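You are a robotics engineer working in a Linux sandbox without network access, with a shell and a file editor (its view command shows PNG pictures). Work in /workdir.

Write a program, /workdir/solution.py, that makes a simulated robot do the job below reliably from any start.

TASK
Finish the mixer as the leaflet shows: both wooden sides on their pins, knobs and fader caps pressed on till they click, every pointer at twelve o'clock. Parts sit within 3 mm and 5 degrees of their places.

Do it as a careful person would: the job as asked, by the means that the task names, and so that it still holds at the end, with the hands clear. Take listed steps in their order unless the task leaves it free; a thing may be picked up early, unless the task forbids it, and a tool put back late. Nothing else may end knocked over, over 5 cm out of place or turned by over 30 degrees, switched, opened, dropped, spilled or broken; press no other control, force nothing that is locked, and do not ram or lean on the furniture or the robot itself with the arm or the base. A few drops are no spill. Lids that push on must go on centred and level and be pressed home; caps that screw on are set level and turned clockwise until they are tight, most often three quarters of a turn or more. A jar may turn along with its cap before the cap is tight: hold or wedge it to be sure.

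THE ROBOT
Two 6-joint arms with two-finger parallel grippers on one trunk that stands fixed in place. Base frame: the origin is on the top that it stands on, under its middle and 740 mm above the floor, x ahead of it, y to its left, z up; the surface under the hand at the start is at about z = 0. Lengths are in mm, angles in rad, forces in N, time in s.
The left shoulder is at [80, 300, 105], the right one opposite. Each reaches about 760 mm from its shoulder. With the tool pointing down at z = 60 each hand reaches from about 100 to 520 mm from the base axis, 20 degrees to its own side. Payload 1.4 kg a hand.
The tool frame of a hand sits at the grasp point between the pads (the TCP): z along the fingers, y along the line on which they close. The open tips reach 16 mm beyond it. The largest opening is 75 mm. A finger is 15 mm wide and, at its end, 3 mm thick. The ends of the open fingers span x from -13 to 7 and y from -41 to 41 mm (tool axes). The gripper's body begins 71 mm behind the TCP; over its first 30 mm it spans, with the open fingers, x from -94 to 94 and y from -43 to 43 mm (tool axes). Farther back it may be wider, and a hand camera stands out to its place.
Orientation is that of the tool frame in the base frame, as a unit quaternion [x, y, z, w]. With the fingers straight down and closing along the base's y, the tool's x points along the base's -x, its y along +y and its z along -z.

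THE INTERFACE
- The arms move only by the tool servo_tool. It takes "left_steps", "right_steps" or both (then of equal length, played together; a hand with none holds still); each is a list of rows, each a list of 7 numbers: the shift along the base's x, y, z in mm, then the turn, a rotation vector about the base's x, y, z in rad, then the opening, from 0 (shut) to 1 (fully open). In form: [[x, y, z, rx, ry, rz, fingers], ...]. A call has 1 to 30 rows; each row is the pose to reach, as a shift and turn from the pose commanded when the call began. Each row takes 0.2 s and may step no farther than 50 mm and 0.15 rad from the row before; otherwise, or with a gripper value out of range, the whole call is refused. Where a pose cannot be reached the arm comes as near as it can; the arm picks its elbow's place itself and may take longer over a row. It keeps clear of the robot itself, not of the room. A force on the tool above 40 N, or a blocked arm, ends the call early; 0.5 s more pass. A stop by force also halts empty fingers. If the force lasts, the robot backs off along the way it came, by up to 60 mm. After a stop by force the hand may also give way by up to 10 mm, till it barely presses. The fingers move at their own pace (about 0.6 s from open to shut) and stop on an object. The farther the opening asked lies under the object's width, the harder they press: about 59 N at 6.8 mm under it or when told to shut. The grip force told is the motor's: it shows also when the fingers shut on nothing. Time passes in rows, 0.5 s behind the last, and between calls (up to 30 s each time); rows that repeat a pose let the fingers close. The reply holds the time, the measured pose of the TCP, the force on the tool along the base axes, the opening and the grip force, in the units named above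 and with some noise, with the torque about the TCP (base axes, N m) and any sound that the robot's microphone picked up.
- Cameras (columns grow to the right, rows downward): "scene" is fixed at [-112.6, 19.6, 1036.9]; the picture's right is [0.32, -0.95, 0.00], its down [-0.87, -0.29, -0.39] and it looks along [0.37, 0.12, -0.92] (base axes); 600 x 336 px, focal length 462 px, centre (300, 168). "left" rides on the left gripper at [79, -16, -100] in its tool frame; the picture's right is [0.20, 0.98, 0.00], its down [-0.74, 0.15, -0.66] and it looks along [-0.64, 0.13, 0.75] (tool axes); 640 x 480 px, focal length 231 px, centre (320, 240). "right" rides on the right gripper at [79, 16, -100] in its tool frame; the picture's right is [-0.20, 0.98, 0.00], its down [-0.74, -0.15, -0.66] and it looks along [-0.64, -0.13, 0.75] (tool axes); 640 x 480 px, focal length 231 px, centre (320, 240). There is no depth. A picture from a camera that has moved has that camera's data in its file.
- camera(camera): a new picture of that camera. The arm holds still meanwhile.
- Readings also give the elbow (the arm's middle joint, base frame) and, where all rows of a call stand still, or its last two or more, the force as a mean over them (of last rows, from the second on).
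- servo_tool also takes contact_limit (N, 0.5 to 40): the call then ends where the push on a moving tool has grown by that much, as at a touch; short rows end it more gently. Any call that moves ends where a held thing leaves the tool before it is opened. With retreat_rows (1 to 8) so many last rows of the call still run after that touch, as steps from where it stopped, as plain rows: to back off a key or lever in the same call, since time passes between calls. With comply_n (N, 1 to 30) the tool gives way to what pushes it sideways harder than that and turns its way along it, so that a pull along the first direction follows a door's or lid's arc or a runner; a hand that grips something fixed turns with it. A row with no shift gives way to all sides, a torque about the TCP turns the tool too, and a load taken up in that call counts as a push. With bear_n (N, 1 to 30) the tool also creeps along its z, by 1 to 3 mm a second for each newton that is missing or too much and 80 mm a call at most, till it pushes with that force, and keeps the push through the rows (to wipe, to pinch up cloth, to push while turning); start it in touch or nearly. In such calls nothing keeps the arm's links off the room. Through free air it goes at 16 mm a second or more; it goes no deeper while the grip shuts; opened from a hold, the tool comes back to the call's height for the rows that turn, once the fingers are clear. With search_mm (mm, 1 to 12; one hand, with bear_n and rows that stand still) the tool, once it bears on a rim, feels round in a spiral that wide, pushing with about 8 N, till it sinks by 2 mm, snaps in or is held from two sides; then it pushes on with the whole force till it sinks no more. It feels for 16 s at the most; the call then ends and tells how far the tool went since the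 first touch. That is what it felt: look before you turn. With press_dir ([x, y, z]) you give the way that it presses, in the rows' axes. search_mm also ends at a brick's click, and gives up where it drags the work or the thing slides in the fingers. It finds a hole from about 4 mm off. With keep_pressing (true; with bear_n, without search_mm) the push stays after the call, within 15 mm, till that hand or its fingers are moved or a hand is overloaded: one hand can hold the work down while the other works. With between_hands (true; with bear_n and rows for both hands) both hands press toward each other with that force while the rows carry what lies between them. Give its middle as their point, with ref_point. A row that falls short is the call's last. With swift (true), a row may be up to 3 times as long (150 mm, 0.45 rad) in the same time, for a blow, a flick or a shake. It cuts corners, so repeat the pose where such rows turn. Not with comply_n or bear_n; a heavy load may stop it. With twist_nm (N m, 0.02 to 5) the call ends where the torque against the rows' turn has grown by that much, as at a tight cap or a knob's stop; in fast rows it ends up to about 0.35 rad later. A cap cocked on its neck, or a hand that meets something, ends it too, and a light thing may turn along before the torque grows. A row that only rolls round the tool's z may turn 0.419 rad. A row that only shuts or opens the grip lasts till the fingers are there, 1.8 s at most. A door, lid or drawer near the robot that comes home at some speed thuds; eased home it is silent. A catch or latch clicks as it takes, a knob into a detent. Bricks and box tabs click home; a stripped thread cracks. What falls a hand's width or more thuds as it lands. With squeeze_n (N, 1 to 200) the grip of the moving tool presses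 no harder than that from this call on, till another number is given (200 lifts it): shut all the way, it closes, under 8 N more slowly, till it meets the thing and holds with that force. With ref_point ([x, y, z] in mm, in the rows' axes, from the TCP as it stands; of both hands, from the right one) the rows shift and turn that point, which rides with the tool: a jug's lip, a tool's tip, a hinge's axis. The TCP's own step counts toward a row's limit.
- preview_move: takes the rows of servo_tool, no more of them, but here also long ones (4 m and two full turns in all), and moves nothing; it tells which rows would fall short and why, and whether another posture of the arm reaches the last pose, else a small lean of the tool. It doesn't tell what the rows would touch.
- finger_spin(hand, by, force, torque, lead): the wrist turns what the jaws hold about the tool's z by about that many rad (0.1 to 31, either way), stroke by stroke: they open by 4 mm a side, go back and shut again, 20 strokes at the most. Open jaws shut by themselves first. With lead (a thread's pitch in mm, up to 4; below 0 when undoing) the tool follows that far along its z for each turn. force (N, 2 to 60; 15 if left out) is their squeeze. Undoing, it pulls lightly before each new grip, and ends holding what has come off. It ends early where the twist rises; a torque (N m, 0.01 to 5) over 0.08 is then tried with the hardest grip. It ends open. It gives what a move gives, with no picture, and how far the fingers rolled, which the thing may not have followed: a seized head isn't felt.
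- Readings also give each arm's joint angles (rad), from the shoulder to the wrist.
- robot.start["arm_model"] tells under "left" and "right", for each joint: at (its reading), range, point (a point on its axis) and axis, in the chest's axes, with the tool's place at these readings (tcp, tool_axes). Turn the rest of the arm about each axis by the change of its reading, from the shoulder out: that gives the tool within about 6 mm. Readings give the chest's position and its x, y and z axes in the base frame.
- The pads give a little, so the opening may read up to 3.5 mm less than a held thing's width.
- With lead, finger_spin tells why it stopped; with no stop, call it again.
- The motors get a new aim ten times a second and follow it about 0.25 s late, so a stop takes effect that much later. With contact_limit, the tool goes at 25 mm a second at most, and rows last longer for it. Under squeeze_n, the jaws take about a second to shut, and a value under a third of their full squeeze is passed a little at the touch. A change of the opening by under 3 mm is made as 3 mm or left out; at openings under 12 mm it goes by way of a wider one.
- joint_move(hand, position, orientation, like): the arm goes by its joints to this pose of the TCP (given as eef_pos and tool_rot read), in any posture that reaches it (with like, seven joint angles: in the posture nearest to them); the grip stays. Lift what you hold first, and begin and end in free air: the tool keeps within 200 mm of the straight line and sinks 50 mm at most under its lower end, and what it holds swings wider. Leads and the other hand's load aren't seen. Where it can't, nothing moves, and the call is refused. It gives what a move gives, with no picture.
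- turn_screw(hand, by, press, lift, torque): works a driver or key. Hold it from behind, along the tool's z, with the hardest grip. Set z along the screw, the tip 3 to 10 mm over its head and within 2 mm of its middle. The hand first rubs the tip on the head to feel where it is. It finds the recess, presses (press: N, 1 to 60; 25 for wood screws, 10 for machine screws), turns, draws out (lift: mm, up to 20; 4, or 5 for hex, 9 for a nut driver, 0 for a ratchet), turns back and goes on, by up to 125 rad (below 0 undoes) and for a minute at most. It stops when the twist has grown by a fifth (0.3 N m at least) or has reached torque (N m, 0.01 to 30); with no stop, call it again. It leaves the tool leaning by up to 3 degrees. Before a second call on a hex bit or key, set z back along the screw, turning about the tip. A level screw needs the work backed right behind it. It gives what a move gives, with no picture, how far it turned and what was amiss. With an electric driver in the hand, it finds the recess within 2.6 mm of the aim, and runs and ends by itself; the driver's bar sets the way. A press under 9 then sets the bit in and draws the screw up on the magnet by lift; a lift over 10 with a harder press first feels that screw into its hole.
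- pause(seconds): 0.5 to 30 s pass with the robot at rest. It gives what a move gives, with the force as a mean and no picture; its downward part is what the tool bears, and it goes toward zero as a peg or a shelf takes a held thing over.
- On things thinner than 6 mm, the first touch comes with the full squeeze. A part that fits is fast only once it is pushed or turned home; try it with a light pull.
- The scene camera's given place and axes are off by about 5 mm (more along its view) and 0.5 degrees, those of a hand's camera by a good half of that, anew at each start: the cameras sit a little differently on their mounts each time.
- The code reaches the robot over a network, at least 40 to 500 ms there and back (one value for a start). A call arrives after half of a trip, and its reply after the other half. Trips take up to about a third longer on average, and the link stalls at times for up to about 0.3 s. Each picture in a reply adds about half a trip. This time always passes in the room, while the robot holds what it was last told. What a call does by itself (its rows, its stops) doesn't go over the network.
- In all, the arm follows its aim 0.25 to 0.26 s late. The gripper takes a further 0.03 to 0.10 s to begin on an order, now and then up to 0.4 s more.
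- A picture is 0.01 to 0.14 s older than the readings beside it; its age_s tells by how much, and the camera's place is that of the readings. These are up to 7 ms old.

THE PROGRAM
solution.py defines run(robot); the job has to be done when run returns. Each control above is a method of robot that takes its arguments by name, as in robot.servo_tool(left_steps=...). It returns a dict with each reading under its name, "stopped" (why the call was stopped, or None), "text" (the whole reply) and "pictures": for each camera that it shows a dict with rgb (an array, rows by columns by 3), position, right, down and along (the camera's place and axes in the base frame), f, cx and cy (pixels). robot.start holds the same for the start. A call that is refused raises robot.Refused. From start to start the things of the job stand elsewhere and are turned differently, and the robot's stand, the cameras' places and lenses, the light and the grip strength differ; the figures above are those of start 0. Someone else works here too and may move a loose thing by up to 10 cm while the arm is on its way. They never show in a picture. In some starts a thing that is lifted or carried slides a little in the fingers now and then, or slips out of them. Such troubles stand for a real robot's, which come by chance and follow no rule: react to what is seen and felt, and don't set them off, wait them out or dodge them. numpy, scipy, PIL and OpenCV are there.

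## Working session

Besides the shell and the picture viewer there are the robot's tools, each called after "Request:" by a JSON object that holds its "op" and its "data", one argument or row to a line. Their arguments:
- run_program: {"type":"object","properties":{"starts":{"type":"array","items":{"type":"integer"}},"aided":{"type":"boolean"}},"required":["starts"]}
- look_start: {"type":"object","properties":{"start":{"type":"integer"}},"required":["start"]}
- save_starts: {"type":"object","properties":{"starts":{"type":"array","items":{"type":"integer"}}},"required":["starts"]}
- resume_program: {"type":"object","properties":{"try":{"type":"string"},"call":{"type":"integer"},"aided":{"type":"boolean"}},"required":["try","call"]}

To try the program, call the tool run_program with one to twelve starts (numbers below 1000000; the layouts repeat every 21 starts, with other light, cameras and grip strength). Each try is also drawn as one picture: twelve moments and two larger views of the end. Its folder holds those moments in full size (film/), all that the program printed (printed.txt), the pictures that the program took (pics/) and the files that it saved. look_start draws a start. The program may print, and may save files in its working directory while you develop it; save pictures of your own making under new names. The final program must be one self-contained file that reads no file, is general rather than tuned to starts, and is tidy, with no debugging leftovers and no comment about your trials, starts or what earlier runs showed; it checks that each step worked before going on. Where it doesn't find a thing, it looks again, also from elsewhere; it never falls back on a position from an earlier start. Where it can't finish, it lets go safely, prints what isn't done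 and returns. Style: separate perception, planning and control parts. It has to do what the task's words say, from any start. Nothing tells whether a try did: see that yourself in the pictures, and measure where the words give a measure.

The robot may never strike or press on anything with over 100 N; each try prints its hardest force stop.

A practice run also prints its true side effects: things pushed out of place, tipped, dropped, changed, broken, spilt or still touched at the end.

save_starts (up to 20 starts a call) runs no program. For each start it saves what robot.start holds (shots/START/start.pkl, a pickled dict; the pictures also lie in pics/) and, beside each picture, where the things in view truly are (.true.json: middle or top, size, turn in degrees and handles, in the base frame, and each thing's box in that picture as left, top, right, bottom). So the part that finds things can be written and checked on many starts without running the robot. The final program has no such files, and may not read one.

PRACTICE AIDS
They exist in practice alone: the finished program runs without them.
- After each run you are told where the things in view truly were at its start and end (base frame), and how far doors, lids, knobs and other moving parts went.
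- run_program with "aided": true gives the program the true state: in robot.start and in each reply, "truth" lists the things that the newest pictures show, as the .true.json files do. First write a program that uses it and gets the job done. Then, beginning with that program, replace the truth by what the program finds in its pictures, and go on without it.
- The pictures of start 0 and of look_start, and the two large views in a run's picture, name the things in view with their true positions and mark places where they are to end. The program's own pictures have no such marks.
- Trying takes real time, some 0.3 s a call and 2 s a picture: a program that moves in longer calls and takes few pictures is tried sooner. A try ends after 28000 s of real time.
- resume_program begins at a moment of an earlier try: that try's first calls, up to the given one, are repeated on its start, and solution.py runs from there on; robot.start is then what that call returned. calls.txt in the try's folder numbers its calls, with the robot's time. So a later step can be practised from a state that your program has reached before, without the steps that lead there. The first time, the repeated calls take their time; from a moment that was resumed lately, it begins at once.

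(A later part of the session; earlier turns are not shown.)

```bash
cd /workdir; cat src/e_plan.py
```

```text
# =============================================================================
# Planning
# =============================================================================

LOOK_HEIGHT = 25.0          # of the hand over its grasp, for the last look at a part
LINE_UP_HEIGHT = 23.0       # of a held part over the faceplate, for the look that aims it
CARRY_HEIGHT = 105.0        # of a carried part over the table
SIDE_GRIP = 15.0            # how far the fingertips reach down over a side
TIP = rad(68)               # of the quarter turn that a fallen part needs; it does the rest by itself
RELAY_COST = 10.0           # of first standing a part somewhere else
BLIND_COST = 12.0           # of taking a part without a last look at it
HIGH_RING = rad(np.linspace(90, -90, 7)), 290, 300, rad(30), 0      # swings, radius, height, pitch and roll of a sweep
LOW_RING = rad(np.linspace(-90, 90, 6)), 200, 165, rad(8), 0
NEAR_RING = rad(np.linspace(60, -60, 3)), 200, 165, rad(8), rad(-90)
NO_LOAD = np.zeros((0, 3))


def ring_posture(swing, radius, z, pitch):
    """Joint angles that put the hand straight out from its base."""
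    return inverse(turn(Z, swing) @ shift(radius, 0, z - arm_base(1)[Z, 3]) @ tool_attitude(0, pitch))


def sweep_postures(side, swings, radius, z, pitch, roll):
    return ring_posture(side * swings, radius, z, pitch) + [0, 0, 0, 0, 0, side * roll]


def search_postures():
    """Postures all round a base from which the hand's camera looks at the table."""
    rings = ((200, 165, 8), (280, 165, 5), (350, 150, 5), (410, 150, 15), (470, 150, 28), (290, 260, 28))
    swings = rad(np.arange(-105, 106, 15))
    return np.vstack([sweep_postures(1, swings, radius, z, rad(pitch), rad(roll))
                      for radius, z, pitch in rings for roll in (-100, -50, 0, 50, 100)])


def parked(side):
    return ring_posture(1.2 * side, 220, 230, rad(25))


def tucked(q):
    """The same swing and roll, with the hand drawn in and up."""
    return np.r_[ring_posture(q[0], 235, 190, rad(18))[:5], q[5]]


@dataclass
class Grasps:
    """Ways to hold a kind of part: the tool's poses in its frame to take it and put it down, openings, and costs."""
    poses: np.ndarray
    puts: np.ndarray
    openings: np.ndarray
    carry_costs: np.ndarray
    fit_costs: np.ndarray


def grasps_of(kind):
    """Knobs and caps are held with the fingertips level with their undersides, sides by their top edge.

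    To fit a part the grasp has to be square and not too steep, and a side's near end has to be in the camera's view.
    The other grasps will do to move a part. A knob is gripped on its ribs or right between them, lest it turns.
    For a fallen part, the grasps that fit are those with which it can be tipped as it is put down.
    """
    pitches, spares = rad([0, -12, 12, -24, 24, -36, 34, 44]), [18, 11]
    if kind is SIDE_PANEL:
        options, tips = lattice(rad([90, 270]), pitches, spares, [-25, 25, -55, 55, -80, 80]), kind.height - SIDE_GRIP
    else:
        options, tips = lattice(rad(np.arange(0, 360, 22.5)), pitches, spares, [0]), 0
    heading, pitch, spare, offset = options.T
    attitude, finger = tool_attitude(0, pitch), finger_corners(0, 1).reshape(-1, 3)
    lowest = apply(attitude, finger)[..., Z].min(-1)
    pads = apply(attitude, [[0, 0, 9]])[:, 0, X]
    widths = np.ptp(apply(turn(Z, -heading), kind.corners)[..., Y], axis=-1).round()
    askew = (abs(np.sin(2 * heading)) > 0.1) & (kind.form != "knob")
    between_ribs = abs(np.sin(4 * heading)) * (kind.form == "knob")
    carry_costs = ((pitch / rad(24)) ** 2 + (offset / 50) ** 2 + (widths > widths.min() + 2) + 3 * askew
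                   + 0.5 * between_ribs + 2 * (spare < 18))
    puts = poses = turn(Z, heading) @ shift(offset - pads, 0, tips - lowest) @ attitude
    if kind.form == "fallen":
        put_pitch, tip = pitch + TIP * np.cos(heading), turn(Y, -TIP) @ shift(z=-kind.half[Z])
        fit = (abs(np.sin(heading)) < 0.1) & (put_pitch > pitches.min() - 0.01) & (put_pitch < pitches.max() + 0.01)
        lowest = np.minimum(apply(tip, kind.corners)[:, Z].min(), apply(tip @ poses, finger)[..., Z].min(-1))
        puts, fit_costs = np.where(fit[:, None, None], shift(z=-lowest) @ tip @ poses, poses), 0.0
    else:
        fit = ~askew & (abs(pitch) < rad(25)) & (offset <= 0) & (offset > -30)
        fit_costs = (np.maximum(pitch, 0) / rad(10)) ** 2
    return Grasps(poses, puts, widths + spare, carry_costs, np.where(fit, fit_costs, np.inf))


GRASPS = {shape: grasps_of(shape) for kind in STEPS for shape in [kind, *FALLEN[kind]]}


@dataclass
class Move:
    """One arm takes a part to its slot, or else to a free place on the table from which it can get there."""
    side: int
    part: Part
    choice: int                 # which of the grasps
    cost: float
    slot: Slot
    flip: float = 0.0           # the part's turn on the slot; symmetric parts go on either way round
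    place: np.ndarray = None

    def __post_init__(self):
        self.kind, grasps = self.part.kind, GRASPS[self.part.kind]
        self.grasp, self.put, self.opening = (values[self.choice] for values in (grasps.poses, grasps.puts, grasps.openings))


class Planner:
    """Chooses arms, grasps and paths. Costs grow as the hand nears a thing or a joint nears its limit."""

    def __init__(self, scene):
        self.scene, self.calibration = scene, scene.calibration
        self.sides = []
        self.setbacks = []      # (side, tool pose) where something went wrong

    @contextmanager
    def attempt(self, side, tool):
        """If the steps within fail, later plans shun this tool pose."""
        try:
            yield
        except Fault:
            self.setbacks.append((side, tool))
            raise

    # ---- Single poses and paths ----

    def clearance(self, side, q, opening, load=NO_LOAD, leeway=0.0, **options):
        """For each posture, the arm's gap to the nearest thing. The load is given as points in the tool frame."""
        points = np.concatenate([apply(forward(q), np.vstack([hand_points(opening, side), load])), wrist_points(q)], -2)
        points = apply(arm_base(side), points)
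        true_points = apply(self.calibration.tool(side, q) @ invert(arm_base(side) @ forward(q)), points)
        own = np.minimum(body_clearance(points), pole_clearance(side, q))
        return np.minimum(self.scene.clearance(true_points, leeway=leeway, **options), (own + leeway) / 2 + 5)

    def costs(self, side, tools, openings, lift, **options):
        """The cost of working at each tool pose and lifting straight up from it."""
        q = self.calibration.joints(side, tools)
        margins = np.minimum(joint_margin(q), joint_margin(self.calibration.joints(side, shift(z=lift) @ tools)))
        gaps, possible = np.zeros(len(tools)), margins > 0.04
        for opening in np.unique(openings[possible]):
            chosen = possible & (openings == opening)
            gaps[chosen] = self.clearance(side, q[chosen], opening, **options)
            chosen &= gaps <= 0
            if chosen.any():
                possible[chosen] = self.clearance(side, q[chosen], opening, leeway=8, **options) > 0
        costs = (np.maximum(0.15 - margins, 0) / 0.06) ** 2 + (np.maximum(10 - gaps, 0) / 3) ** 2
        for setback in (tool for arm, tool in self.setbacks if arm == side):
            difference = to_twist(invert(setback) @ tools)
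            angles = norm(difference[:, :3])
            costs += (norm(difference[:, 3:]) < 18) * (2 + 5 * (angles < 0.35) + 30 * (angles < 0.1))
        return np.where(possible, costs + 15 * (gaps <= 0), np.inf)

    def above(self, side, tool, rise, opening, load=NO_LOAD, watched=None):
        """Joint angles that far over a tool pose, leaning and shifted as little as reach and room allow.

        If a part is to be watched, the view of it counts too.
        """
        out = tool[:2, 3] - arm_base(side)[:2, 3]
        radial = turn(Z, np.arctan2(out[Y], out[X]))
        lean, outward = lattice(rad(np.arange(-12, 41, 4)), [0, 20, 45, -15, -30, -50, -80, -120]).T
        moves = radial @ shift(outward, 0, rise) @ turn(Y, -lean) @ invert(radial)
        q = self.calibration.joints(side, shift(*tool[:3, 3]) @ moves @ shift(*-tool[:3, 3]) @ tool)
        q = np.clip(q[np.isfinite(q).all(-1)], JOINT_LOW + 0.05, JOINT_HIGH - 0.05)
        tools = self.calibration.tool(side, q)
        errors = to_twist(invert(shift(z=rise) @ tool) @ tools)
        too_low = np.maximum(tool[Z, 3] + rise - tools[:, Z, 3], 0)
        costs = (10 * norm(errors[:, :3]) + norm(errors[:, 3:]) / 10 + too_low / 2
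                 + np.maximum(12 - self.clearance(side, q, opening, load), 0))
        if watched:
            points = apply(watched.pose, lattice([-1, 0, 1], [-1, 0, 1], [1]) * (watched.kind.half + [15, 15, 0]))
            costs -= 1.5 * self.scene.visible(side, tools, points, 340, ignore=watched).sum(1)
        return q[costs.argmin()]

    def lookout(self, move):
        """Joint angles well back from a move's grasp, from where its part is in view."""
        tool = move.part.pose @ move.grasp
        return self.above(move.side, shift(*-100 * tool[:2, Z]) @ tool, CARRY_HEIGHT, move.opening, watched=move.part)

    def climb(self, side, tool, rise, opening, load):
        """Joint waypoints from just over a tool pose up to that far over it."""
        first = self.calibration.joints(side, shift(z=LOOK_HEIGHT) @ tool)
        return [first if joint_margin(first) > 0 else self.above(side, tool, LOOK_HEIGHT, opening, load),
                *(self.above(side, tool, step, opening, load) for step in np.arange(rise, 50, -40)[::-1])]

    def route(self, side, start, goal, opening, load):
        """Joint waypoints to the goal: straight if that is clear, else by way of tucked postures."""
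        routes, ends = [], np.array([start, goal])
        rolled = np.c_[ends[:, :5], ends[::-1, 5]]
        for vias in ([], [tucked(goal)], [tucked(start)], [tucked(start), tucked(goal)], [rolled[0]], [rolled[1]],
                     [tucked(start), tucked(rolled[1])], [tucked(rolled[0]), tucked(goal)]):
            stops = [start, *vias, goal]
            q = np.vstack([np.linspace(a, b, 2 + int(norm((b - a) * [22, 20, 16, 12, 10, 6])))[1:]
                           for a, b in zip(stops, stops[1:])])
            lowest = apply(self.calibration.tool(side, q), np.vstack([hand_points(opening, side), load]))[..., Z].min(-1)
            gaps = np.minimum(self.clearance(side, q, opening, load), lowest - 20)
            routes.append((np.exp(-gaps[gaps < 22] / 5).sum() + 0.2 * len(vias), stops[1:]))
            if routes[-1][0] < 0.3:
                break
        return min(routes, key=lambda route: route[0])[1]

    def calibration_postures(self, side, count=7):
        """Postures that differ as much as possible and show the faceplate from near by."""
        middle = self.calibration.face()[:3, 3]
        out = middle - arm_base(side)[:3, 3]
        options = lattice(rad([-80, -40, 0, 40, 80]), rad([0, 15, 30, 50]), [180, 230], [-50, 0, 50], [-50, 0, 50])
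        tools = tool_attitude(np.arctan2(out[Y], out[X]) + options[:, 0], options[:, 1])
        cameras = tools @ camera_mount(side)
        sight = cameras[:, :3, :3] @ [0, -0.485, 0.875]
        tools[:, :3, 3] = middle + options[:, [3, 4, 2]] * [1, 1, 0] - options[:, 2:3] * sight - cameras[:, :3, 3]
        q = self.calibration.joints(side, tools)
        hands = apply(tools, hand_points(0, side))
        usable = (joint_margin(q) > 0.1) & (hands[..., X].max(-1) < middle[X] + 100) & (hands[..., Z].min(-1) > 100)
        usable[usable] = self.clearance(side, q[usable], 0) > 15 if usable.any() else False
        options, q = options[usable], q[usable]
        if len(q) < count:
            return []
        chosen = [np.argmin(abs(options) @ [100, 100, 1, 0.7, 0.7])]
        while len(chosen) < count:
            chosen.append(np.argmax(norm((q[:, None] - q[chosen]) * [2, 1, 1, 1, 1, 0.5]).min(1)))
        return [q[chosen[0]], *sorted(q[chosen[1:]], key=lambda posture: posture[5])]

    def next_view(self, busy_side):
        """The side and joint angles from which a missing part is likeliest to show; it is likelier near the mixer."""
        scene, q, options = self.scene, search_postures(), []
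        odds = scene.unseen * np.exp(-norm(scene.SPOTS - self.calibration.face()[:3, 3]) / 200)
        for side in self.sides:
            free = q[self.clearance(side, q, 0) > 14]
            gains = scene.sight_chances(side, self.calibration.tool(side, free)) @ odds
            options.append((gains.max() * (1.5 if side == busy_side else 1), side, free[gains.argmax()]))
        return max(options, key=lambda option: option[0])[1:]

    # ---- Whole moves ----

    def sees_grasp(self, side, tools, part):
        """For each tool pose at a part, whether the camera can see the part from just over it."""
        return self.scene.in_sight(side, shift(z=LOOK_HEIGHT) @ tools, tools[:, :3, 3] * [1, 1, 0], part)

    def grasp_costs(self, side, part, tools, chosen, on_mixer=None):
        """The cost of taking or putting a part at these tool poses; their last axis runs over the chosen grasps."""
        grasps = GRASPS[part.kind]
        openings = np.broadcast_to(grasps.openings[chosen], tools.shape[:-2])
        tools = tools.reshape(-1, 4, 4)
        costs = self.costs(side, tools, openings.ravel(), LOOK_HEIGHT, ignore=part, on_mixer=on_mixer)
        costs += BLIND_COST * ~self.sees_grasp(side, tools, part)
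        return costs.reshape(openings.shape) + grasps.carry_costs[chosen]

    def pick_costs(self, side, part):
        """The cost of each grasp on a part where it is."""
        on_mixer = self.scene.bare_controls() if part.on_mixer else None
        return self.grasp_costs(side, part, part.pose @ GRASPS[part.kind].poses, slice(None), on_mixer)

    def fit_costs(self, side, slot):
        """The cost of fitting a part with each grasp, and the flip that goes with it."""
        kind, grasps = slot.kind, GRASPS[slot.kind]
        flips, costs = np.arange(0, 6, kind.period), []
        openings = np.minimum(grasps.openings, grasps.openings.min() + 10)
        for flip in flips:
            tools = shift(slot.x, slot.y, kind.seat) @ turn(Z, flip) @ grasps.poses
            lift = LINE_UP_HEIGHT - kind.seat
            marks = in_view(self.calibration.eye(side), shift(z=lift) @ tools, MARKS, 240).sum(1)
            costs.append(self.costs(side, self.calibration.face() @ tools, openings, lift, on_mixer=[])
                         + grasps.fit_costs + (np.maximum(70 - marks, 0) / 20) ** 2)
        return np.min(costs, 0), flips[np.argmin(costs, 0)]

    def free_place(self, part, putting, taking=None):
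        """A clear place near the mixer to stand a part on, with its cost.

        Putting and taking each give a side and a cost for each grasp; the grasp to put it with is returned too.
        """
        kind, face = part.kind, self.calibration.face()
        spots = self.scene.SPOTS[(self.scene.unseen < 0.5) & (abs(self.scene.SPOTS[:, X] - 270) < 180)]
        spots = spots[self.scene.clearance(spots[:, None], ignore=part) > 38]
        for side, _ in filter(None, (putting, taking)):
            spots = spots[norm(spots - arm_base(side)[:3, 3]) < 490]
        spots = spots[np.argsort(norm(spots - face[:3, 3]))[:75:3]]
        poses = (shift(*spots.T)[:, None] @ turn(Z, rad(np.arange(0, 360, 30)))).reshape(-1, 4, 4)
        body = lattice([-1, 1], np.linspace(-1, 1, 11), [0.3, 2]) * kind.half
        poses = poses[self.scene.clearance(apply(poses, body), ignore=part) > 22]
        if not len(poses):
            return np.inf, None, None
        total, grasps = norm(poses[:, :3, 3] - face[:3, 3]) / 100, []
        for (side, costs), tools in zip(filter(None, (putting, taking)), (GRASPS[kind].puts, GRASPS[kind].poses)):
            chosen = np.argsort(costs)[:3]
            table = self.grasp_costs(side, part, poses[:, None] @ tools[chosen], chosen) + costs[chosen]
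            total = total + table.min(1)
            grasps.append(chosen[table.argmin(1)])
        return total.min(), poses[total.argmin()], grasps[0][total.argmin()]

    def place_to_rest(self, move):
        """Where to stand a part that is held for this move; at worst where it came from."""
        costs = np.where(np.arange(len(GRASPS[move.kind].poses)) == move.choice, 0, np.inf)
        cost, place, _ = self.free_place(move.part, (move.side, costs))
        return place if cost < np.inf else move.part.pose

    def righting_move(self, part, slot):
        """The move that tips a fallen part, or else takes it to where that can be done; or None."""
        grasps, moves = GRASPS[part.kind], []
        tipping = grasps.fit_costs == 0
        for side in self.sides:
            picks = self.pick_costs(side, part)
            ways = [(RELAY_COST, (side, np.where(tipping, np.inf, picks)), (side, grasps.fit_costs + grasps.carry_costs))]
            if not part.on_mixer:
                ways.append((0, (side, picks + grasps.fit_costs), None))
            for extra, putting, taking in ways:
                cost, place, grasp = self.free_place(part, putting, taking)
                if cost < np.inf:
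                    moves.append(Move(side, part, grasp, cost + extra, slot, place=place))
        return min(moves, key=lambda move: move.cost, default=None)

    def next_move(self, parts, slots, busy_side):
        """The next move for these parts and slots, or None. A fallen part comes first."""
        standing = [part for part in parts if part.kind.form != "fallen"]
        moves = (self.righting_move(part, slots[0]) for part in parts if part not in standing)
        return next(filter(None, moves), None) or (self.fitting_move(standing, slots, busy_side) if standing else None)

    def fitting_move(self, parts, slots, busy_side):
        """The move to make first, in the cheapest way of bringing these parts to these slots; or None."""
        picks = np.array([[self.pick_costs(side, part) for side in self.sides] for part in parts])
        fits, flips = np.moveaxis([[self.fit_costs(side, slot) for side in self.sides] for slot in slots], 2, 0)
        picks += 0.5 * (np.array(self.sides) != busy_side)[:, None]
        direct = picks[:, None] + fits
        relayed = picks.min((1, 2))[:, None] + fits.min((1, 2)) + RELAY_COST
        best = np.minimum(direct.min((2, 3)), relayed)
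        for i, j in sorted(zip(*linear_sum_assignment(np.minimum(best, 1e3))), key=lambda pair: best[pair]):
            arm, grasp = np.unravel_index(direct[i, j].argmin(), picks[i].shape)
            moves = [Move(self.sides[arm], parts[i], grasp, direct[i, j, arm, grasp], slots[j], flips[j, arm, grasp])]
            if relayed[i, j] < moves[0].cost:
                giver, taker = picks[i].min(1).argmin(), fits[j].min(1).argmin()
                cost, place, grasp = self.free_place(parts[i], (self.sides[giver], picks[i, giver]),
                                                     (self.sides[taker], fits[j, taker]))
                if place is not None:
                    moves.append(Move(self.sides[giver], parts[i], grasp, cost + RELAY_COST, slots[j], place=place))
            move = min(moves, key=lambda move: move.cost)
            if move.cost < np.inf:
                return move
        return None
```

```bash
cd /workdir; cat src/f_control.py
```

```text
# =============================================================================
# Control
# =============================================================================

class Arm:
    """One arm: its latest readings, and the pose from which its next move is counted."""

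    ROW_SHIFT, ROW_TURN, ROWS_PER_CALL = 46.0, 0.14, 22
    FRICTION_BAND = np.array([7, 13, -11, 8, -9, 8]) * 1e-3

    def __init__(self, robot, name, calibration):
        self.robot, self.name, self.side, self.calibration = robot, name, SIDES[name], calibration
        self.clicked = False        # set when a part is heard to click home
        self._read(robot.start)
        self.aim, self.grip = forward(self.q), FULL_OPENING

    def _read(self, reply):
        a = reply[f"{self.name}_joint angles"]
        tool = forward([-self.side * a[0], a[1], a[3], a[4], self.side * (a[5] - np.pi / 2), self.side * a[6]])
        tool[:3, 3] = np.array(reply[f"{self.name}_eef_pos"]) - arm_base(self.side)[:3, 3]
        self.q = inverse(tool)
        self.opening = reply[f"{self.name}_opening"]
        self.clicked |= "snap" in (reply.get("heard") or "")
        self.reply = reply  #DBG

    @property
    def tool(self):
        return self.calibration.tool(self.side, self.q)

    def joints(self, tool, heights=0.0):
        return self.calibration.joints(self.side, shift(z=heights) @ tool)

    def _poses(self, waypoints):
        """Tool poses through the waypoints, by straight lines in joint space, one for each row."""
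        if joint_margin(waypoints).min() < -0.02:
            raise Fault("a pose is out of reach")
        last, poses = inverse(self.aim), []
        for q in np.clip(waypoints, JOINT_LOW + 0.01, JOINT_HIGH - 0.01):
            for count in itertools.count(1):
                line = forward(np.linspace(last, q, count + 1))
                steps = to_twist(invert(line[:-1]) @ line[1:])
                if norm(steps[:, :3]).max() < self.ROW_TURN and norm(steps[:, 3:]).max() < self.ROW_SHIFT:
                    break
            last = q
            poses += list(line[1:])
        return np.array(poses)

    def _rows(self, poses):
        turns = Rotation.from_matrix(poses[:, :3, :3] @ self.aim[:3, :3].T).as_rotvec()
        rows = np.c_[poses[:, :3, 3] - self.aim[:3, 3], turns, np.full(len(poses), self.grip / FULL_OPENING)]
        return {f"{self.name}_steps": rows.tolist()}

    def can_reach(self, waypoints):
        """Whether the robot itself agrees to go there, and to shake at the last two waypoints."""
        shaken = self._shaken(np.repeat(waypoints[-2:], 2, 0), np.array([3, 3, 1.5, 1.5]))
        path, last = self._poses(waypoints[:-1]), forward(shaken)
        rows = self._rows(np.concatenate([path[::-1 - len(path) // self.ROWS_PER_CALL][::-1], last]))
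        try:
            return self.robot.preview_move(**rows)["text"].startswith("every row is in reach")
        except self.robot.Refused:
            return False

    def move(self, waypoints, grip=None):
        """Run through joint waypoints."""
        holding = grip is None and self.grip == 0 and self.opening > EMPTY_GRIP
        self.grip = self.grip if grip is None else min(grip, FULL_OPENING)
        poses = self._poses(np.atleast_2d(waypoints))
        for chunk in np.split(poses, range(len(poses) - self.ROWS_PER_CALL, 0, -self.ROWS_PER_CALL)[::-1]):
            try:
                reply = self.robot.servo_tool(**self._rows(chunk))
            except self.robot.Refused as refusal:
                raise Fault(str(refusal))
            self._read(reply)
            self.aim = chunk[-1]
            if reply.get("heard") or reply["stopped"]: log("  heard", reply.get("heard"), "stopped", reply["stopped"])  #DBG
            if reply["stopped"] or "out of reach" in reply["text"]:
                log("  text", self.q.round(2).tolist(), self.opening, remarks(reply))  #DBG
                self.aim = forward(self.q)
                raise Fault(reply["stopped"] or "the arm fell short")
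            if holding and self.opening < EMPTY_GRIP:
                raise Fault("it slipped out of the fingers")

        self.move([inverse(self.aim)] * 2, opening)

    def _shaken(self, path, strengths):
        """A joint path with a to-and-fro on top that keeps the joints from sticking."""
        if joint_margin(path).min() < 0:
            raise Fault("a pose is out of reach")
        shaken = path + ((-1.0) ** np.arange(len(strengths)) * strengths)[:, None] * self.FRICTION_BAND
        return np.vstack([np.clip(shaken, JOINT_LOW, JOINT_HIGH), path[-1]])

    def settle(self, waypoints, grip=None):
        """Move through free air; a fading shake then brings the joints to the middle of their friction and play."""
        waypoints = np.atleast_2d(waypoints)
        self.move(np.vstack([waypoints, self._shaken(waypoints[-1:], np.linspace(3, 0.5, 12))]), grip)
        self.aim = forward(self.q)

    def lower(self, tool, heights):
        """Shake the tool down through these heights over a pose. Returns the height that it got to."""
        strengths = np.r_[2.2, 1.8, np.full(len(heights), 1.3)][:len(heights)]
        self.move(self._shaken(self.joints(tool, np.r_[heights, [heights[-1]] * 3]), np.r_[strengths, 1.2, 0.9, 0.6]))
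        return self.tool[Z, 3] - tool[Z, 3]

    def touch_down(self, tool):
        """Lower the tool toward a pose until it rests on something. Returns at what height over the pose."""
        for heights in ([21, 17, 13, 9, 6, 3, 0, -2, -4], [-6, -8], [-10, -13], [-16, -20]):
            height = self.lower(tool, heights)
            if height > heights[-1] + 2:
                return height
        raise Fault("the table was not felt")

    def _pushing(self, tool, point, force):
        """The joint aims with which a point of the tool frame pushes straight down at this pose.

        The joints are soft, so each is aimed past its place by as much as its share of the push bends it.
        """
        q = self.joints(tool, -2.0)
        return np.clip(q + gravity_torques(q, [(6, point, force)]) / JOINT_STIFFNESS, JOINT_LOW, JOINT_HIGH)

    def peck(self, tool, point, start):
        """Come down on a pose from a height over it and bear on it lightly. Returns where the point is from there."""
        down = self.joints(tool, np.r_[np.arange(start, 4.5, -2), 4:-3:-1])
        path = np.vstack([down, *(self._pushing(tool, point, force) for force in (1.2, 2.4, 3.5, 3.5, 3.5, 3.5))])
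        self.move(self._shaken(path, np.r_[2.2, 1.8, np.full(len(path) - 5, 1.3), 1.2, 0.9, 0.6]))
        return (apply(self.tool, [point]) - apply(tool, [point]))[0]

    def press(self, tool, point, force):
        """Push straight down with a point of the tool frame, then ease off."""
        pushing = self._pushing(tool, point, force)
        self.move(np.vstack([np.linspace(inverse(self.aim), pushing, 9)[1:], pushing]))
        log("  press", force, self.clicked, tw(invert(tool) @ self.tool), self.reply[self.name + "_wrist_force"])  #DBG
        self.move(np.linspace(pushing, 0.9 * self.q + 0.1 * pushing, 6)[1:])
        log("  eased", tw(invert(tool) @ self.tool))  #DBG

    def look(self):
        picture = self.robot.camera(camera=self.name)["pictures"][self.name]
        return View(picture, self.side, self.q, self.opening, self.calibration)
```

```bash
cd /workdir; cat src/g_job.py
```

```text
# =============================================================================
# The job
# =============================================================================

NUDGES = np.vstack([np.zeros((2, 2)), ring(1.5, 0, 6)[[0, 3, 1, 4, 2, 5], :2]])
PRESS_FORCES = (14, 20, 27)
MOST_ASKEW = rad(5)
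MIXER_MOVE = 130, rad(np.arange(-45, 46, 3))        # how far someone may shift and turn the mixer
STRAY = 120.0       # how far from where it was a part is looked for first


class Job:
    """Surveys the table, then brings the parts to their slots in the leaflet's order."""

    def __init__(self, robot):
        self.calibration = Calibration()
        self.scene = Scene(self.calibration)
        self.planner = Planner(self.scene)
        self.arms = {side: Arm(robot, name, self.calibration) for name, side in SIDES.items()}
        self.arm = self.arms[SIDES["left"]]
        self.hold = None
        self.face_views = []        # (view, the faceplate's pose in its camera's frame)

    # ---- Getting about ----

    @property
    def load(self):
        return self.hold.points if self.hold else NO_LOAD

    def route(self, goal, opening=None):
        return self.planner.route(self.arm.side, self.arm.q, goal, opening or self.arm.opening, self.load)

    def climb(self, tool):
        """Waypoints from just over a tool pose up to where the hand and its load can travel."""
        rise = CARRY_HEIGHT - (apply(tool, self.load)[:, Z].min() if self.hold else tool[Z, 3] - FINGERTIP)
        return self.planner.climb(self.arm.side, tool, max(rise, 51), self.arm.opening, self.load)

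    def way_down(self, tool, opening=None):
        """Waypoints from here to just over a tool pose."""
        descent = self.climb(tool)[::-1]
        return self.route(descent[0], opening) + descent[1:]

    def park(self):
        self.arm.move(self.route(parked(self.arm.side)))

    def use(self, side):
        if side != self.arm.side:
            self.park()
            self.arm = self.arms[side]

    def view_from(self, q):
        self.arm.settle(self.route(q), grip=0)
        return self.arm.look()

    # ---- Looking ----

    def sweep(self):
        """Look all round from both parked arms. Returns the high, low and near views of each."""
        high, low, near = {}, {}, {}
        for side, arm in self.arms.items():
            for views, sweep in ((high, HIGH_RING), (low, LOW_RING), (near, NEAR_RING)):
                views[side] = []
                for q in sweep_postures(side, *sweep):
                    arm.settle(q)
                    views[side].append(arm.look())
            arm.move(parked(side))
        return high, low, near

    def survey(self):
        """Find the mixer, calibrate the arms on it, and map the parts and the clutter."""
        for arm in self.arms.values():
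            arm.move([ring_posture(arm.q[0], *HIGH_RING[1:4]), parked(arm.side)], grip=0)
        high, low, near = self.sweep()
        mixer = find_mixer(sum([*low.values(), *high.values()], []))
        if mixer is None:
            raise Fault("the mixer was not found")
        self.calibration.set_mixer(mixer)
        log("mixer", mixer[:2, 3], np.degrees(yaw_of(mixer)))  #DBG
        self.planner.sides = [side for side in self.arms if self.calibrate(side)]
        if not self.planner.sides:
            raise Fault("no arm could be calibrated")
        if norm((self.calibration.face() - mixer)[:2, 3]) > 45:     # it has been moved since the sweep
            log("sweeping again")  #DBG
            self.park()
            high, low, near = self.sweep()
        sweeps = [views[side] for side in self.planner.sides for views in (high, low)]
        others = sum(near.values(), []) + [view for view, _ in self.face_views]
        views = sum(sweeps, []) + [view for view in others if view.side in self.planner.sides]
        for view in views:
            view.locate(self.calibration)
        self.scene.tints = {side: table_tint(low[side]) for side in self.planner.sides}
        for view in views:
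            self.scene.note_parts(view)
        self.scene.map_clutter(sweeps, views)
        log("sides", self.planner.sides, "parts", [len(self.scene.candidates(k)) for k in STEPS], len(self.scene.parts))  #DBG

    def calibrate(self, side):
        """Look at the faceplate from many postures. True if enough of the views showed it."""
        fixes = 0
        scores = []  #DBG
        for q in self.planner.calibration_postures(side):
            self.use(side)
            view, face = self.view_from(q), self.calibration.face()
            fix = track_face(view, face)
            if fix.score < 60 or not fixes:
                fix = better_fix(fix, search_face(view, face, 60, rad(np.arange(-10, 11, 2)), rad(np.linspace(-5, 5, 5))))
            if fix.score < 60:
                fix = better_fix(fix, search_face(view, face, *MIXER_MOVE, rad([-3, 0, 3])))
            scores.append(round(fix.score))  #DBG
            if fix.score > 25:
                self.face_views.append((view, self.calibration.note_face(side, view.q, fix.pose, fix.covariance)))
                fixes += 1
        log("calibrated", side, scores)  #DBG
        return fixes >= 4

    def read_face(self, view):
        """The faceplate's pose in the base frame as this view has it; the mixer may have been moved."""
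        face = self.calibration.face()
        fix = better_fix(track_face(view, face), search_face(view, face, *MIXER_MOVE, [0]))
        log("  face", round(fix.score), tw(invert(face) @ view.pose @ fix.pose))  #DBG
        if fix.score < 18:
            raise Fault("the faceplate was not recognised")
        seen = self.calibration.note_face(view.side, view.q, fix.pose, fix.covariance)
        view.locate(self.calibration)
        return view.pose @ seen

    def sight(self, part, again=False):
        """Bring a loose part up to date from a new view. Returns how its pose has changed."""
        view, expected, kind = self.arm.look(), part.pose, part.kind.upright
        if part not in self.scene.note_parts(view, part):
            pose = recognise(view, part.kind, [expected])
        elif kind is self.scene.missing and kind.marked and not again:
            part.kind, pose = identify(view, kind, [expected, part.pose]) or (kind, None)
        else:
            guesses = [expected, part.pose] if again else [part.pose, expected]
            pose = recognise(view, part.kind, guesses, 0.25 if kind is SIDE_PANEL else 0.4)
        if pose is None:
            part.misses += 1
            self.scene.doubt(part)
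            self.scene.suspect(expected, STRAY, 3)
            raise Fault("it is not where it was seen")
        period, part.misses = part.kind.period, 0
        part.pose = pose @ turn(Z, np.round(yaw_of(invert(pose) @ expected) / period) * period)
        return invert(expected) @ part.pose

    def look_around(self, kind):
        """Search the table for a part of a kind. Returns the parts that it found, else the likeliest ones."""
        self.scene.missing = kind
        for part in self.scene.parts:
            if part.kind.upright is kind:
                self.scene.suspect(part.pose, 30, 2 * part.trust)
        for _ in range(12):
            side, q = self.planner.next_view(self.arm.side)
            log("  view", side, q.round(2).tolist())  #DBG
            self.use(side)
            self.scene.note_parts(self.view_from(q))
            if found := self.scene.candidates(kind, SURE):
                return found
        return self.scene.candidates(kind)

    def find_levers(self):
        for slot in self.scene.slots:
            if slot.kind.form == "cap" and not slot.filled:
                slot.y = find_lever([(view, view.pose @ seen) for view, seen in self.face_views], slot.x)
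        log("levers", [round(slot.y, 1) for slot in self.scene.slots[-5:]])  #DBG

    # ---- Taking a part ----

    def inspect(self, move):
        """Look at the move's part from above, and plan the move again on what that shows.

        Returns that move if this arm can make it, else None.
        """
        self.use(move.side)
        with self.planner.attempt(move.side, move.part.pose @ move.grasp):
            self.arm.settle(self.route(self.planner.lookout(move), move.opening), move.opening)
            change = self.sight(move.part)
        log("  hover", tw(change))  #DBG
        for _ in range(12):
            move = self.planner.next_move([move.part], [move.slot], move.side)
            if move is None or move.side != self.arm.side:
                break
            tool = move.part.pose @ move.grasp
            if self.arm.can_reach(np.array([*self.way_down(tool, move.opening), self.arm.joints(tool, -4)])):
                return move
            log("  refused", describe(move))  #DBG
            self.planner.setbacks.append((move.side, tool))
        return None

    def approach(self, move):
        """Bring the open fingers just over the part, and find its exact pose from there unless it is hidden."""
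        arm, planned = self.arm, move.part.pose @ move.grasp
        with self.planner.attempt(move.side, planned):
            arm.settle(self.way_down(planned, move.opening), move.opening)
            if not self.planner.sees_grasp(move.side, planned[None], move.part):
                log("  blind")  #DBG
                return
            change = self.sight(move.part, again=True)
        log("  close", 1, tw(change))  #DBG
        if norm(change[:2, 3] * [1, 0.3 if move.kind is SIDE_PANEL else 1]) > 8 or abs(yaw_of(change)) > rad(20):
            raise Fault("it has moved")
        if move.kind.form == "knob" and abs(yaw_of(change)) < rad(10):      # both looks at the pointer count
            move.part.pose = move.part.pose @ turn(Z, -0.4 * yaw_of(change))

    def grip(self, move, part_pose):
        """Close the fingers on a part. They centre it; the other ways it stays as it stood."""
        arm, kind = self.arm, move.kind
        error = to_twist(invert(part_pose) @ arm.tool @ invert(move.grasp)) * [1, 0, 0, 0, 1, 1] * (kind is SIDE_PANEL)
        arm.set_grip(0)
        log("  grip", arm.opening)  #DBG
        if not 2 * kind.half[X] - 4 < arm.opening < np.ptp(apply(invert(move.grasp), kind.corners)[:, Y]) + 2.5:
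            arm.set_grip(move.opening)
            raise Fault("it was not gripped")
        self.hold = Hold(move, self.calibration, invert(from_twist(error) @ move.grasp))

    def pick(self, move):
        arm, part, kind = self.arm, move.part, move.kind
        self.approach(move)
        tool = part.pose @ move.grasp
        with self.planner.attempt(move.side, tool):
            if self.planner.pick_costs(move.side, part)[move.choice] == np.inf:
                raise Fault("there is no room for the fingers")
            height = arm.lower(tool, np.linspace(22, 0, 8)) if kind is SIDE_PANEL else arm.touch_down(tool)
            log("  down", tw(invert(tool) @ arm.tool), "h", round(height, 1))  #DBG
            if height > 7:
                raise Fault("the fingers landed on something")
            if kind is not SIDE_PANEL:
                self.calibration.note_touch(arm.side, arm.q, invert(move.grasp)[:3, 3], part.pose[Z, 3], 1.5)
            self.grip(move, part.pose)
        self.scene.parts = [other for other in self.scene.parts if other is not part]
        arm.move(self.climb(tool))

    def release(self, opening):
        self.arm.set_grip(opening)
        self.hold = None

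    def put_down(self, place):
        move, arm = self.hold.move, self.arm
        tool = place @ move.put
        with self.planner.attempt(move.side, tool):
            arm.settle(self.way_down(tool))
            height = arm.touch_down(tool)
            log("  put down", place[:2, 3], round(height, 1))  #DBG
            if height > 11:
                raise Fault("the place to put it down is not free")
        self.release(move.opening)
        self.scene.parts.append(Part(move.kind, place, 4.0, 0.0))
        arm.move(self.climb(tool))

    # ---- Fitting a part ----

    def line_up(self, place):
        """Hover with the part over a place on the faceplate. Returns the tool pose that would put it there."""
        tool = self.calibration.face() @ place @ invert(self.hold.in_tool)
        for _ in range(3):
            self.arm.settle(self.arm.joints(tool, LINE_UP_HEIGHT))
            view = self.arm.look()
            face = self.read_face(view)
            self.hold.follow(view)
            tool = face @ place @ invert(self.hold.in_tool)
            error = to_twist(invert(shift(z=LINE_UP_HEIGHT) @ tool) @ self.arm.tool)
            log("  lined up", tw(from_twist(error)))  #DBG
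            if norm(error[3:]) < 4.5 and norm(error[:3]) < rad(3):
                return tool
        raise Fault("it could not be lined up")

    def engage(self, place):
        """Start the part on its pins, shaft or lever. Returns the tool pose at which it will be home.

        Where it lands beside them, it pecks round the place, each time allowing for how far the arm was off.
        """
        arm, kind = self.arm, self.hold.kind
        for spread in (1.0, 1.5, 1.0):
            tool, start = self.line_up(place), LINE_UP_HEIGHT - 2
            if kind is SIDE_PANEL:
                start, outward = -12, self.calibration.face()[:3, X] * 2 * np.sign(place[X, 3])
                if arm.lower(shift(*outward) @ tool, np.linspace(19, start, 9)) > start + 5:
                    log("  caught on the edge")  #DBG
                    continue
            entry, drift = kind.entry, np.zeros(2)
            for nudge in spread * NUDGES:
                aim = shift(*nudge - drift, entry) @ tool
                landed = arm.peck(aim, self.hold.in_tool[:3, 3], start - entry)
                log("  engage", nudge, round(landed[Z], 1), drift, landed[:2] - drift)  #DBG
                if landed[Z] < -2.6:
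                    return shift(*nudge - drift + landed[:2], kind.seat) @ tool
                if landed[Z] > 10:
                    raise Fault("something is in its way")
                if kind is not SIDE_PANEL and landed[Z] > 2.5:
                    self.hold.deepen(landed[Z])
                    break
                entry += max(landed[Z], 0)
                start, drift = entry + 7, np.clip(0.4 * drift + 0.6 * landed[:2], -3, 3)
        raise Fault("it would not go on")

    def click_home(self, seated):
        """Push the held knob or cap onto its seat, harder each time, until it clicks; then let go."""
        arm, move, point = self.arm, self.hold.move, self.hold.in_tool[:3, 3]
        for force in PRESS_FORCES:
            arm.press(seated, point, force)
            if arm.clicked:
                move.slot.filled = True
                self.calibration.note_touch(arm.side, arm.q, point, FACE_HEIGHT + move.kind.seat, 0.6)
                return self.release(arm.opening + 10)
        raise Fault("it would not click")

    def slide_home(self, seated):
        """Let the held side down as far as the fingers can go, then press on its top until that is at its height."""
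        arm, move = self.arm, self.hold.move
        top = seated @ self.hold.in_tool @ shift(z=SIDE_GRIP) @ move.grasp
        arm.lower(seated, np.linspace(13, 5, 5))
        log("  lowered", tw(invert(seated) @ arm.tool))  #DBG
        move.slot.filled = True
        self.release(arm.opening + 10)
        arm.move(arm.joints(top, [0, 10, 20]))
        arm.set_grip(0)
        arm.lower(top, np.linspace(17, -2, 8))
        for force in PRESS_FORCES:
            arm.press(top, [0, 0, FINGERTIP], force)
            log("  top", round(arm.tool[Z, 3] - top[Z, 3], 1))  #DBG
            if arm.tool[Z, 3] < top[Z, 3] + 3:
                return
        move.slot.flaw = "stands proud"

    def check(self, move, place, seated):
        """Look at how a fitted part sits."""
        arm = self.arm
        arm.settle(arm.joints(seated, np.linspace(arm.tool[Z, 3] - seated[Z, 3], LOOK_HEIGHT, 4)[1:]))
        view = arm.look()
        face = self.read_face(view)
        self.face_views.append((view, invert(view.pose) @ face))
        self.scene.note_parts(view)
        home = face @ place @ shift(z=move.kind.seat)
        pose, share = fit_standing(view, move.kind, home)
        log("  check", round(share, 2), tw(invert(home) @ pose))  #DBG
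        if abs(yaw_of(invert(home) @ pose)) > MOST_ASKEW:
            move.slot.flaw = "sits askew"

    def fit(self, move):
        """Put the held part on its slot, push it home and check it."""
        arm, slot, kind = self.arm, move.slot, move.kind
        place = shift(slot.x, slot.y) @ turn(Z, move.flip)
        if not self.hold.measure(arm.look()):
            raise Fault("it was not seen in the fingers")
        if kind.form == "knob" and abs(self.hold.twist) > rad(3):
            raise Fault("it turned in the fingers")
        arm.move(self.route(self.climb(self.calibration.face() @ place @ shift(z=kind.seat) @ move.grasp)[-1]))
        arm.clicked = False
        seated = self.engage(place)
        if kind is SIDE_PANEL:
            self.slide_home(seated)
        else:
            self.click_home(seated)
        self.check(move, place, seated)
        arm.move(self.climb(seated)[1:])

    # ---- The leaflet's steps ----

    def recover(self):
        """Get the hand empty and up in free air; if a part slipped out, look where it went."""
        arm, lost = self.arm, False
        for _ in range(4):
            if self.hold and arm.opening < EMPTY_GRIP:
                log("  lost it", arm.tool[:3, 3].round())  #DBG
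                self.scene.missing, self.hold, lost = self.hold.kind.upright, None, True
                self.scene.suspect(arm.tool, STRAY, 3)
            try:
                if arm.tool[Z, 3] < 110:
                    arm.move(self.climb(arm.tool))
                if self.hold:
                    self.put_down(self.planner.place_to_rest(self.hold.move))
                if lost:
                    self.scene.note_parts(self.view_from(arm.q))
                return
            except Fault as fault:
                print(f"While backing off: {fault}")
        if self.hold:
            raise Fault("the part in the hand could not be put down")

    def advance(self, kind):
        """Bring one part of a kind to its slot, or nearer to it."""
        if not self.scene.candidates(kind, SURE): log("looking around for", kind.name)  #DBG
        parts = self.scene.candidates(kind, SURE) or self.look_around(kind)
        if not parts:
            raise Fault("none was found")
        move = self.planner.next_move(parts, self.scene.open_slots(kind), self.arm.side)
        if move is None:
            for part in parts:
                part.misses += 1
            raise Fault("none can be reached")
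        log(kind.name, describe(move), self.arm.reply["clock"])  #DBG
        if move := self.inspect(move):
            log("  ->", describe(move))  #DBG
            self.pick(move)
            if move.place is None:
                self.fit(move)
            else:
                self.put_down(move.place)

    def complete(self, kind):
        """Fill the slots of one kind of part."""
        self.find_levers()
        for _ in range(4 * len(kind.places) + 8):
            if not self.scene.open_slots(kind):
                return
            try:
                self.advance(kind)
            except Fault as fault:
                print(f"{kind.name}: {fault}")
                self.recover()


def run(robot):
    job = Job(robot)
    start_log(job, robot)  #DBG
    try:
        job.survey()
        for kind in STEPS:
            job.complete(kind)
        job.park()
    except Fault as fault:
        print(f"Stopped: {fault}")
    finally: end_log(job)  #DBG
    faults = [f"a {slot.kind.name} {slot.flaw or 'is not fitted'}" for slot in job.scene.slots if slot.flaw or not slot.filled]
    print("Not done: " + "; ".join(faults) if faults else "The mixer is finished.")
```

```bash
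cd /workdir; cat dev/base.py; cat tmp/v7.py tmp/v8.py tmp/v10.py tmp/r1.py; ls runs/031_start44; cat runs/031_start44/printed.txt | tail -30
```

```text
import glob
for _f in sorted(glob.glob('/workdir/src/[a-f]*_*.py')): exec(compile(open(_f).read(),_f,'exec'))
import pickle,time,sys
log=lambda *a:None
tw=lambda p:(to_twist(p)*[57.3,57.3,57.3,1,1,1]).round(1)+0
np.set_printoptions(precision=2,suppress=True,linewidth=170)
from PIL import Image
def load(run):
    views,truth,st,cov=pickle.load(open(f'/workdir/runs/{run}/survey.pkl','rb')); cal=Calibration(); cal.state,cal.covariance=st,cov
    out=[]
    for tag,p,side,q,op in views:
        v=View(p,side,q,op,cal); v.tag=tag; out.append(v)
    return out,truth,cal
def grid(ims,cols,out='/workdir/tmp/a.png',s=1):
    ims=[np.asarray(i) for i in ims]; ims=[np.dstack([i]*3) if i.ndim==2 else i for i in ims]
    h=max(i.shape[0] for i in ims); w=max(i.shape[1] for i in ims)
    ims=[np.pad(i,((0,h-i.shape[0]),(0,w-i.shape[1]),(0,0))) for i in ims]; ims+=[0*ims[0]]*(-len(ims)%cols)
    im=np.vstack([np.hstack(ims[i:i+cols]) for i in range(0,len(ims),cols)]).astype(np.uint8)
    if s!=1: im=cv2.resize(im,None,fx=s,fy=s,interpolation=cv2.INTER_AREA if s<1 else cv2.INTER_CUBIC)
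    Image.fromarray(im).save(out)
class Rec:
    def __init__(s,run):
        s.run=run; d=pickle.load(open(f'/workdir/runs/{run}/rec.pkl','rb')); s.d=d; s.rec={r['call']:r for r in d['rec']}; s.tints=d['tints']
        for r,f in zip(d['rec'],sorted(glob.glob(f'/workdir/runs/{run}/pics/*.png'),key=lambda f:int(f.split('/')[-1].split('_')[0]))[3:]): r['file']=f
    def get(s,call):
        r=s.rec[call]; cal=Calibration(); cal.state=r['state']; cal.covariance=s.d['cov'].copy()
        rgb=np.array(Image.open(r['file']).convert('RGB'))
        v=View(dict(rgb=rgb,f=r['f'],cx=r['centre'][0],cy=r['centre'][1]),r['side'],r['q'],r['opening'],cal); v.call=call
        sc=Scene(cal); sc.tints=s.tints; KK=list(GRASPS) if r.get('shapes') else STEPS; sc.missing=None if r.get('missing') is None else STEPS[r['missing']]; sc.parts=[Part(KK[k],p,su,do) for k,p,su,do in r['parts']]
        for sl,(f,y) in zip(sc.slots,r['filled']): sl.filled,sl.y=f,y
        v.hold=None if r['hold'] is None else (KK[r['hold'][0]],r['hold'][1])
        return v,sc
def draw(v,items=(),box=None,s=1,text=None):
    im=cv2.resize(v.rgb,None,fx=s,fy=s,interpolation=cv2.INTER_CUBIC)
    for k,p,c in items:
        cv2.polylines(im,[np.int32((v.silhouette(apply(p,k.corners))*s-.5)*8)],True,c,1,cv2.LINE_AA,3)
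        if k.marked: cv2.polylines(im,[np.int32((v.project(apply(p,marking(k)[0][[0,-1]]))*s-.5)*8)],False,c,1,cv2.LINE_AA,3)
    if box is not None:
        x,y,r=[int(b*s) for b in box]; im=np.pad(im,((r,r),(r,r),(0,0)))[max(y,0):max(y,0)+2*r,max(x,0):max(x,0)+2*r].copy()
    cv2.putText(im,str(text or v.call),(3,14),0,.5,(255,255,0)); return im
exec(open('/workdir/dev/base.py').read())
ims=[]
for a in sys.argv[1:]:
    run,cs=a.split(':'); R=Rec(run)
    for c in map(int,cs.split(',')):
        c=min(R.rec,key=lambda k:abs(k-c)); v,sc=R.get(c); it=[(p.kind,p.pose,(0,255,0)) for p in sc.loose()]
        if v.hold: it=[(v.hold[0],v.pose@v.hold[1],(255,0,255))]
        ims.append(draw(v,it))
grid(ims,3 if len(ims)>4 else 2)
exec(open('/workdir/dev/base.py').read())
ims=[]
for a in sys.argv[1:]:
    run,cs=a.split(':'); R=Rec(run)
    for c in map(int,cs.split(',')):
        c=min(k for k in R.rec if k>=c); v,sc=R.get(c); it=[(p.kind,p.pose,(0,255,0)) for p in sc.loose()]
        if v.hold: it=[(v.hold[0],v.pose@v.hold[1],(255,0,255))]
        v.rgb=np.clip(v.rgb*1.4,0,255).astype(np.uint8)
        ims.append(draw(v,it,(320,190,150),1.6,f'{run[9:]} {c}'))
grid(ims,4)
exec(open('/workdir/dev/base.py').read())
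R=Rec(sys.argv[1]); P=np.array([float(x) for x in sys.argv[2].split(',')]); lo,hi=map(int,sys.argv[3].split(','))
ims=[]
for c in R.rec:
    if not lo<=c<=hi: continue
    v,sc=R.get(c); px=v.project(P[None])
    if v.shows(px)[0] and norm(P-v.pose[:3,3])<float(sys.argv[4]): ims.append(draw(v,[],(*px[0],25),3,f'{c} {norm(P-v.pose[:3,3]):.0f}'))
print(len(ims)); grid(ims[:24],8)
exec(open('/workdir/dev/base.py').read())
def setup(run,call):
    R=Rec(run); call=max(k for k in R.rec if k<=call); v,sc=R.get(call)
    solid=np.unpackbits(R.d['clutter']).reshape(sc.CELLS)>0
    if solid.any(): sc.clutter=(ndimage.distance_transform_edt(~solid)-ndimage.distance_transform_edt(solid))*sc.CELL
    else:
        V=[R.get(c)[0] for c in list(R.rec)[:32]]
        for w in V: w.locate(sc.calibration)
        sw=[V[0:7],V[7:13],V[16:23],V[23:29]]; late=sc.parts,[s.filled for s in sc.slots]; sc.parts=R.get(min(c for c in R.rec if R.rec[c]["parts"]))[1].parts; [setattr(s,"filled",False) for s in sc.slots]; sc.map_clutter(sw,V); sc.parts=late[0]; [setattr(s,"filled",f) for s,f in zip(sc.slots,late[1])]
    sc.unseen[:]=0
    pl=Planner(sc); pl.sides=R.d['sides']; return R,v,sc,pl
def top(sc,paths=()):
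    h=(sc.clutter<0).sum(2)*8; im=cv2.applyColorMap(np.clip(h*255/280,0,255).astype(np.uint8).T[::-1],cv2.COLORMAP_TURBO)[...,::-1]; im=cv2.resize(im,None,fx=5,fy=5,interpolation=cv2.INTER_NEAREST)
    px=lambda p:(((np.array(p)[...,:2]-sc.CORNER[:2])/8*5)*[1,-1]+[0,1200]).astype(np.int32)
    cv2.polylines(im,[px(apply(sc.calibration.face(),rectangle(*PLATE_HALF,0)))],True,(255,255,255))
    for p in sc.loose(): cv2.polylines(im,[px(apply(p.pose,rectangle(*p.kind.half[:2],0)))],True,(255,255,0))
    for s in (1,-1): cv2.circle(im,tuple(map(int,px([60,300*s]))),30,(255,255,255))
    for P in paths: cv2.polylines(im,[px(P)],False,(255,0,255))
    return im[150:1050]
calls.txt
film
film.png
log.txt
pics
printed.txt
rec.pkl
solution.py
red knob: EXP dropped at 0.0
red knob: EXP dropped at 0.9
yellow knob: EXP dropped at 0.3
white cap: EXP dropped at 0.0
white cap: it is not where it was seen
white cap: EXP dropped at 0.9
white cap: it was not gripped
white cap: it was not gripped
white cap: it was not gripped
white cap: it has moved
white cap: none can be reached
white cap: it has moved
white cap: stopped in row 1 (right hand): the force on the tool passed its limit at 40 N (the readings are from after the stop); the commanded pose is now the measured one
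white cap: it was not gripped
white cap: it was not gripped
white cap: it was not gripped
white cap: it was not gripped
green cap: EXP dropped at 0.3
green cap: none can be reached
['white cap']
```

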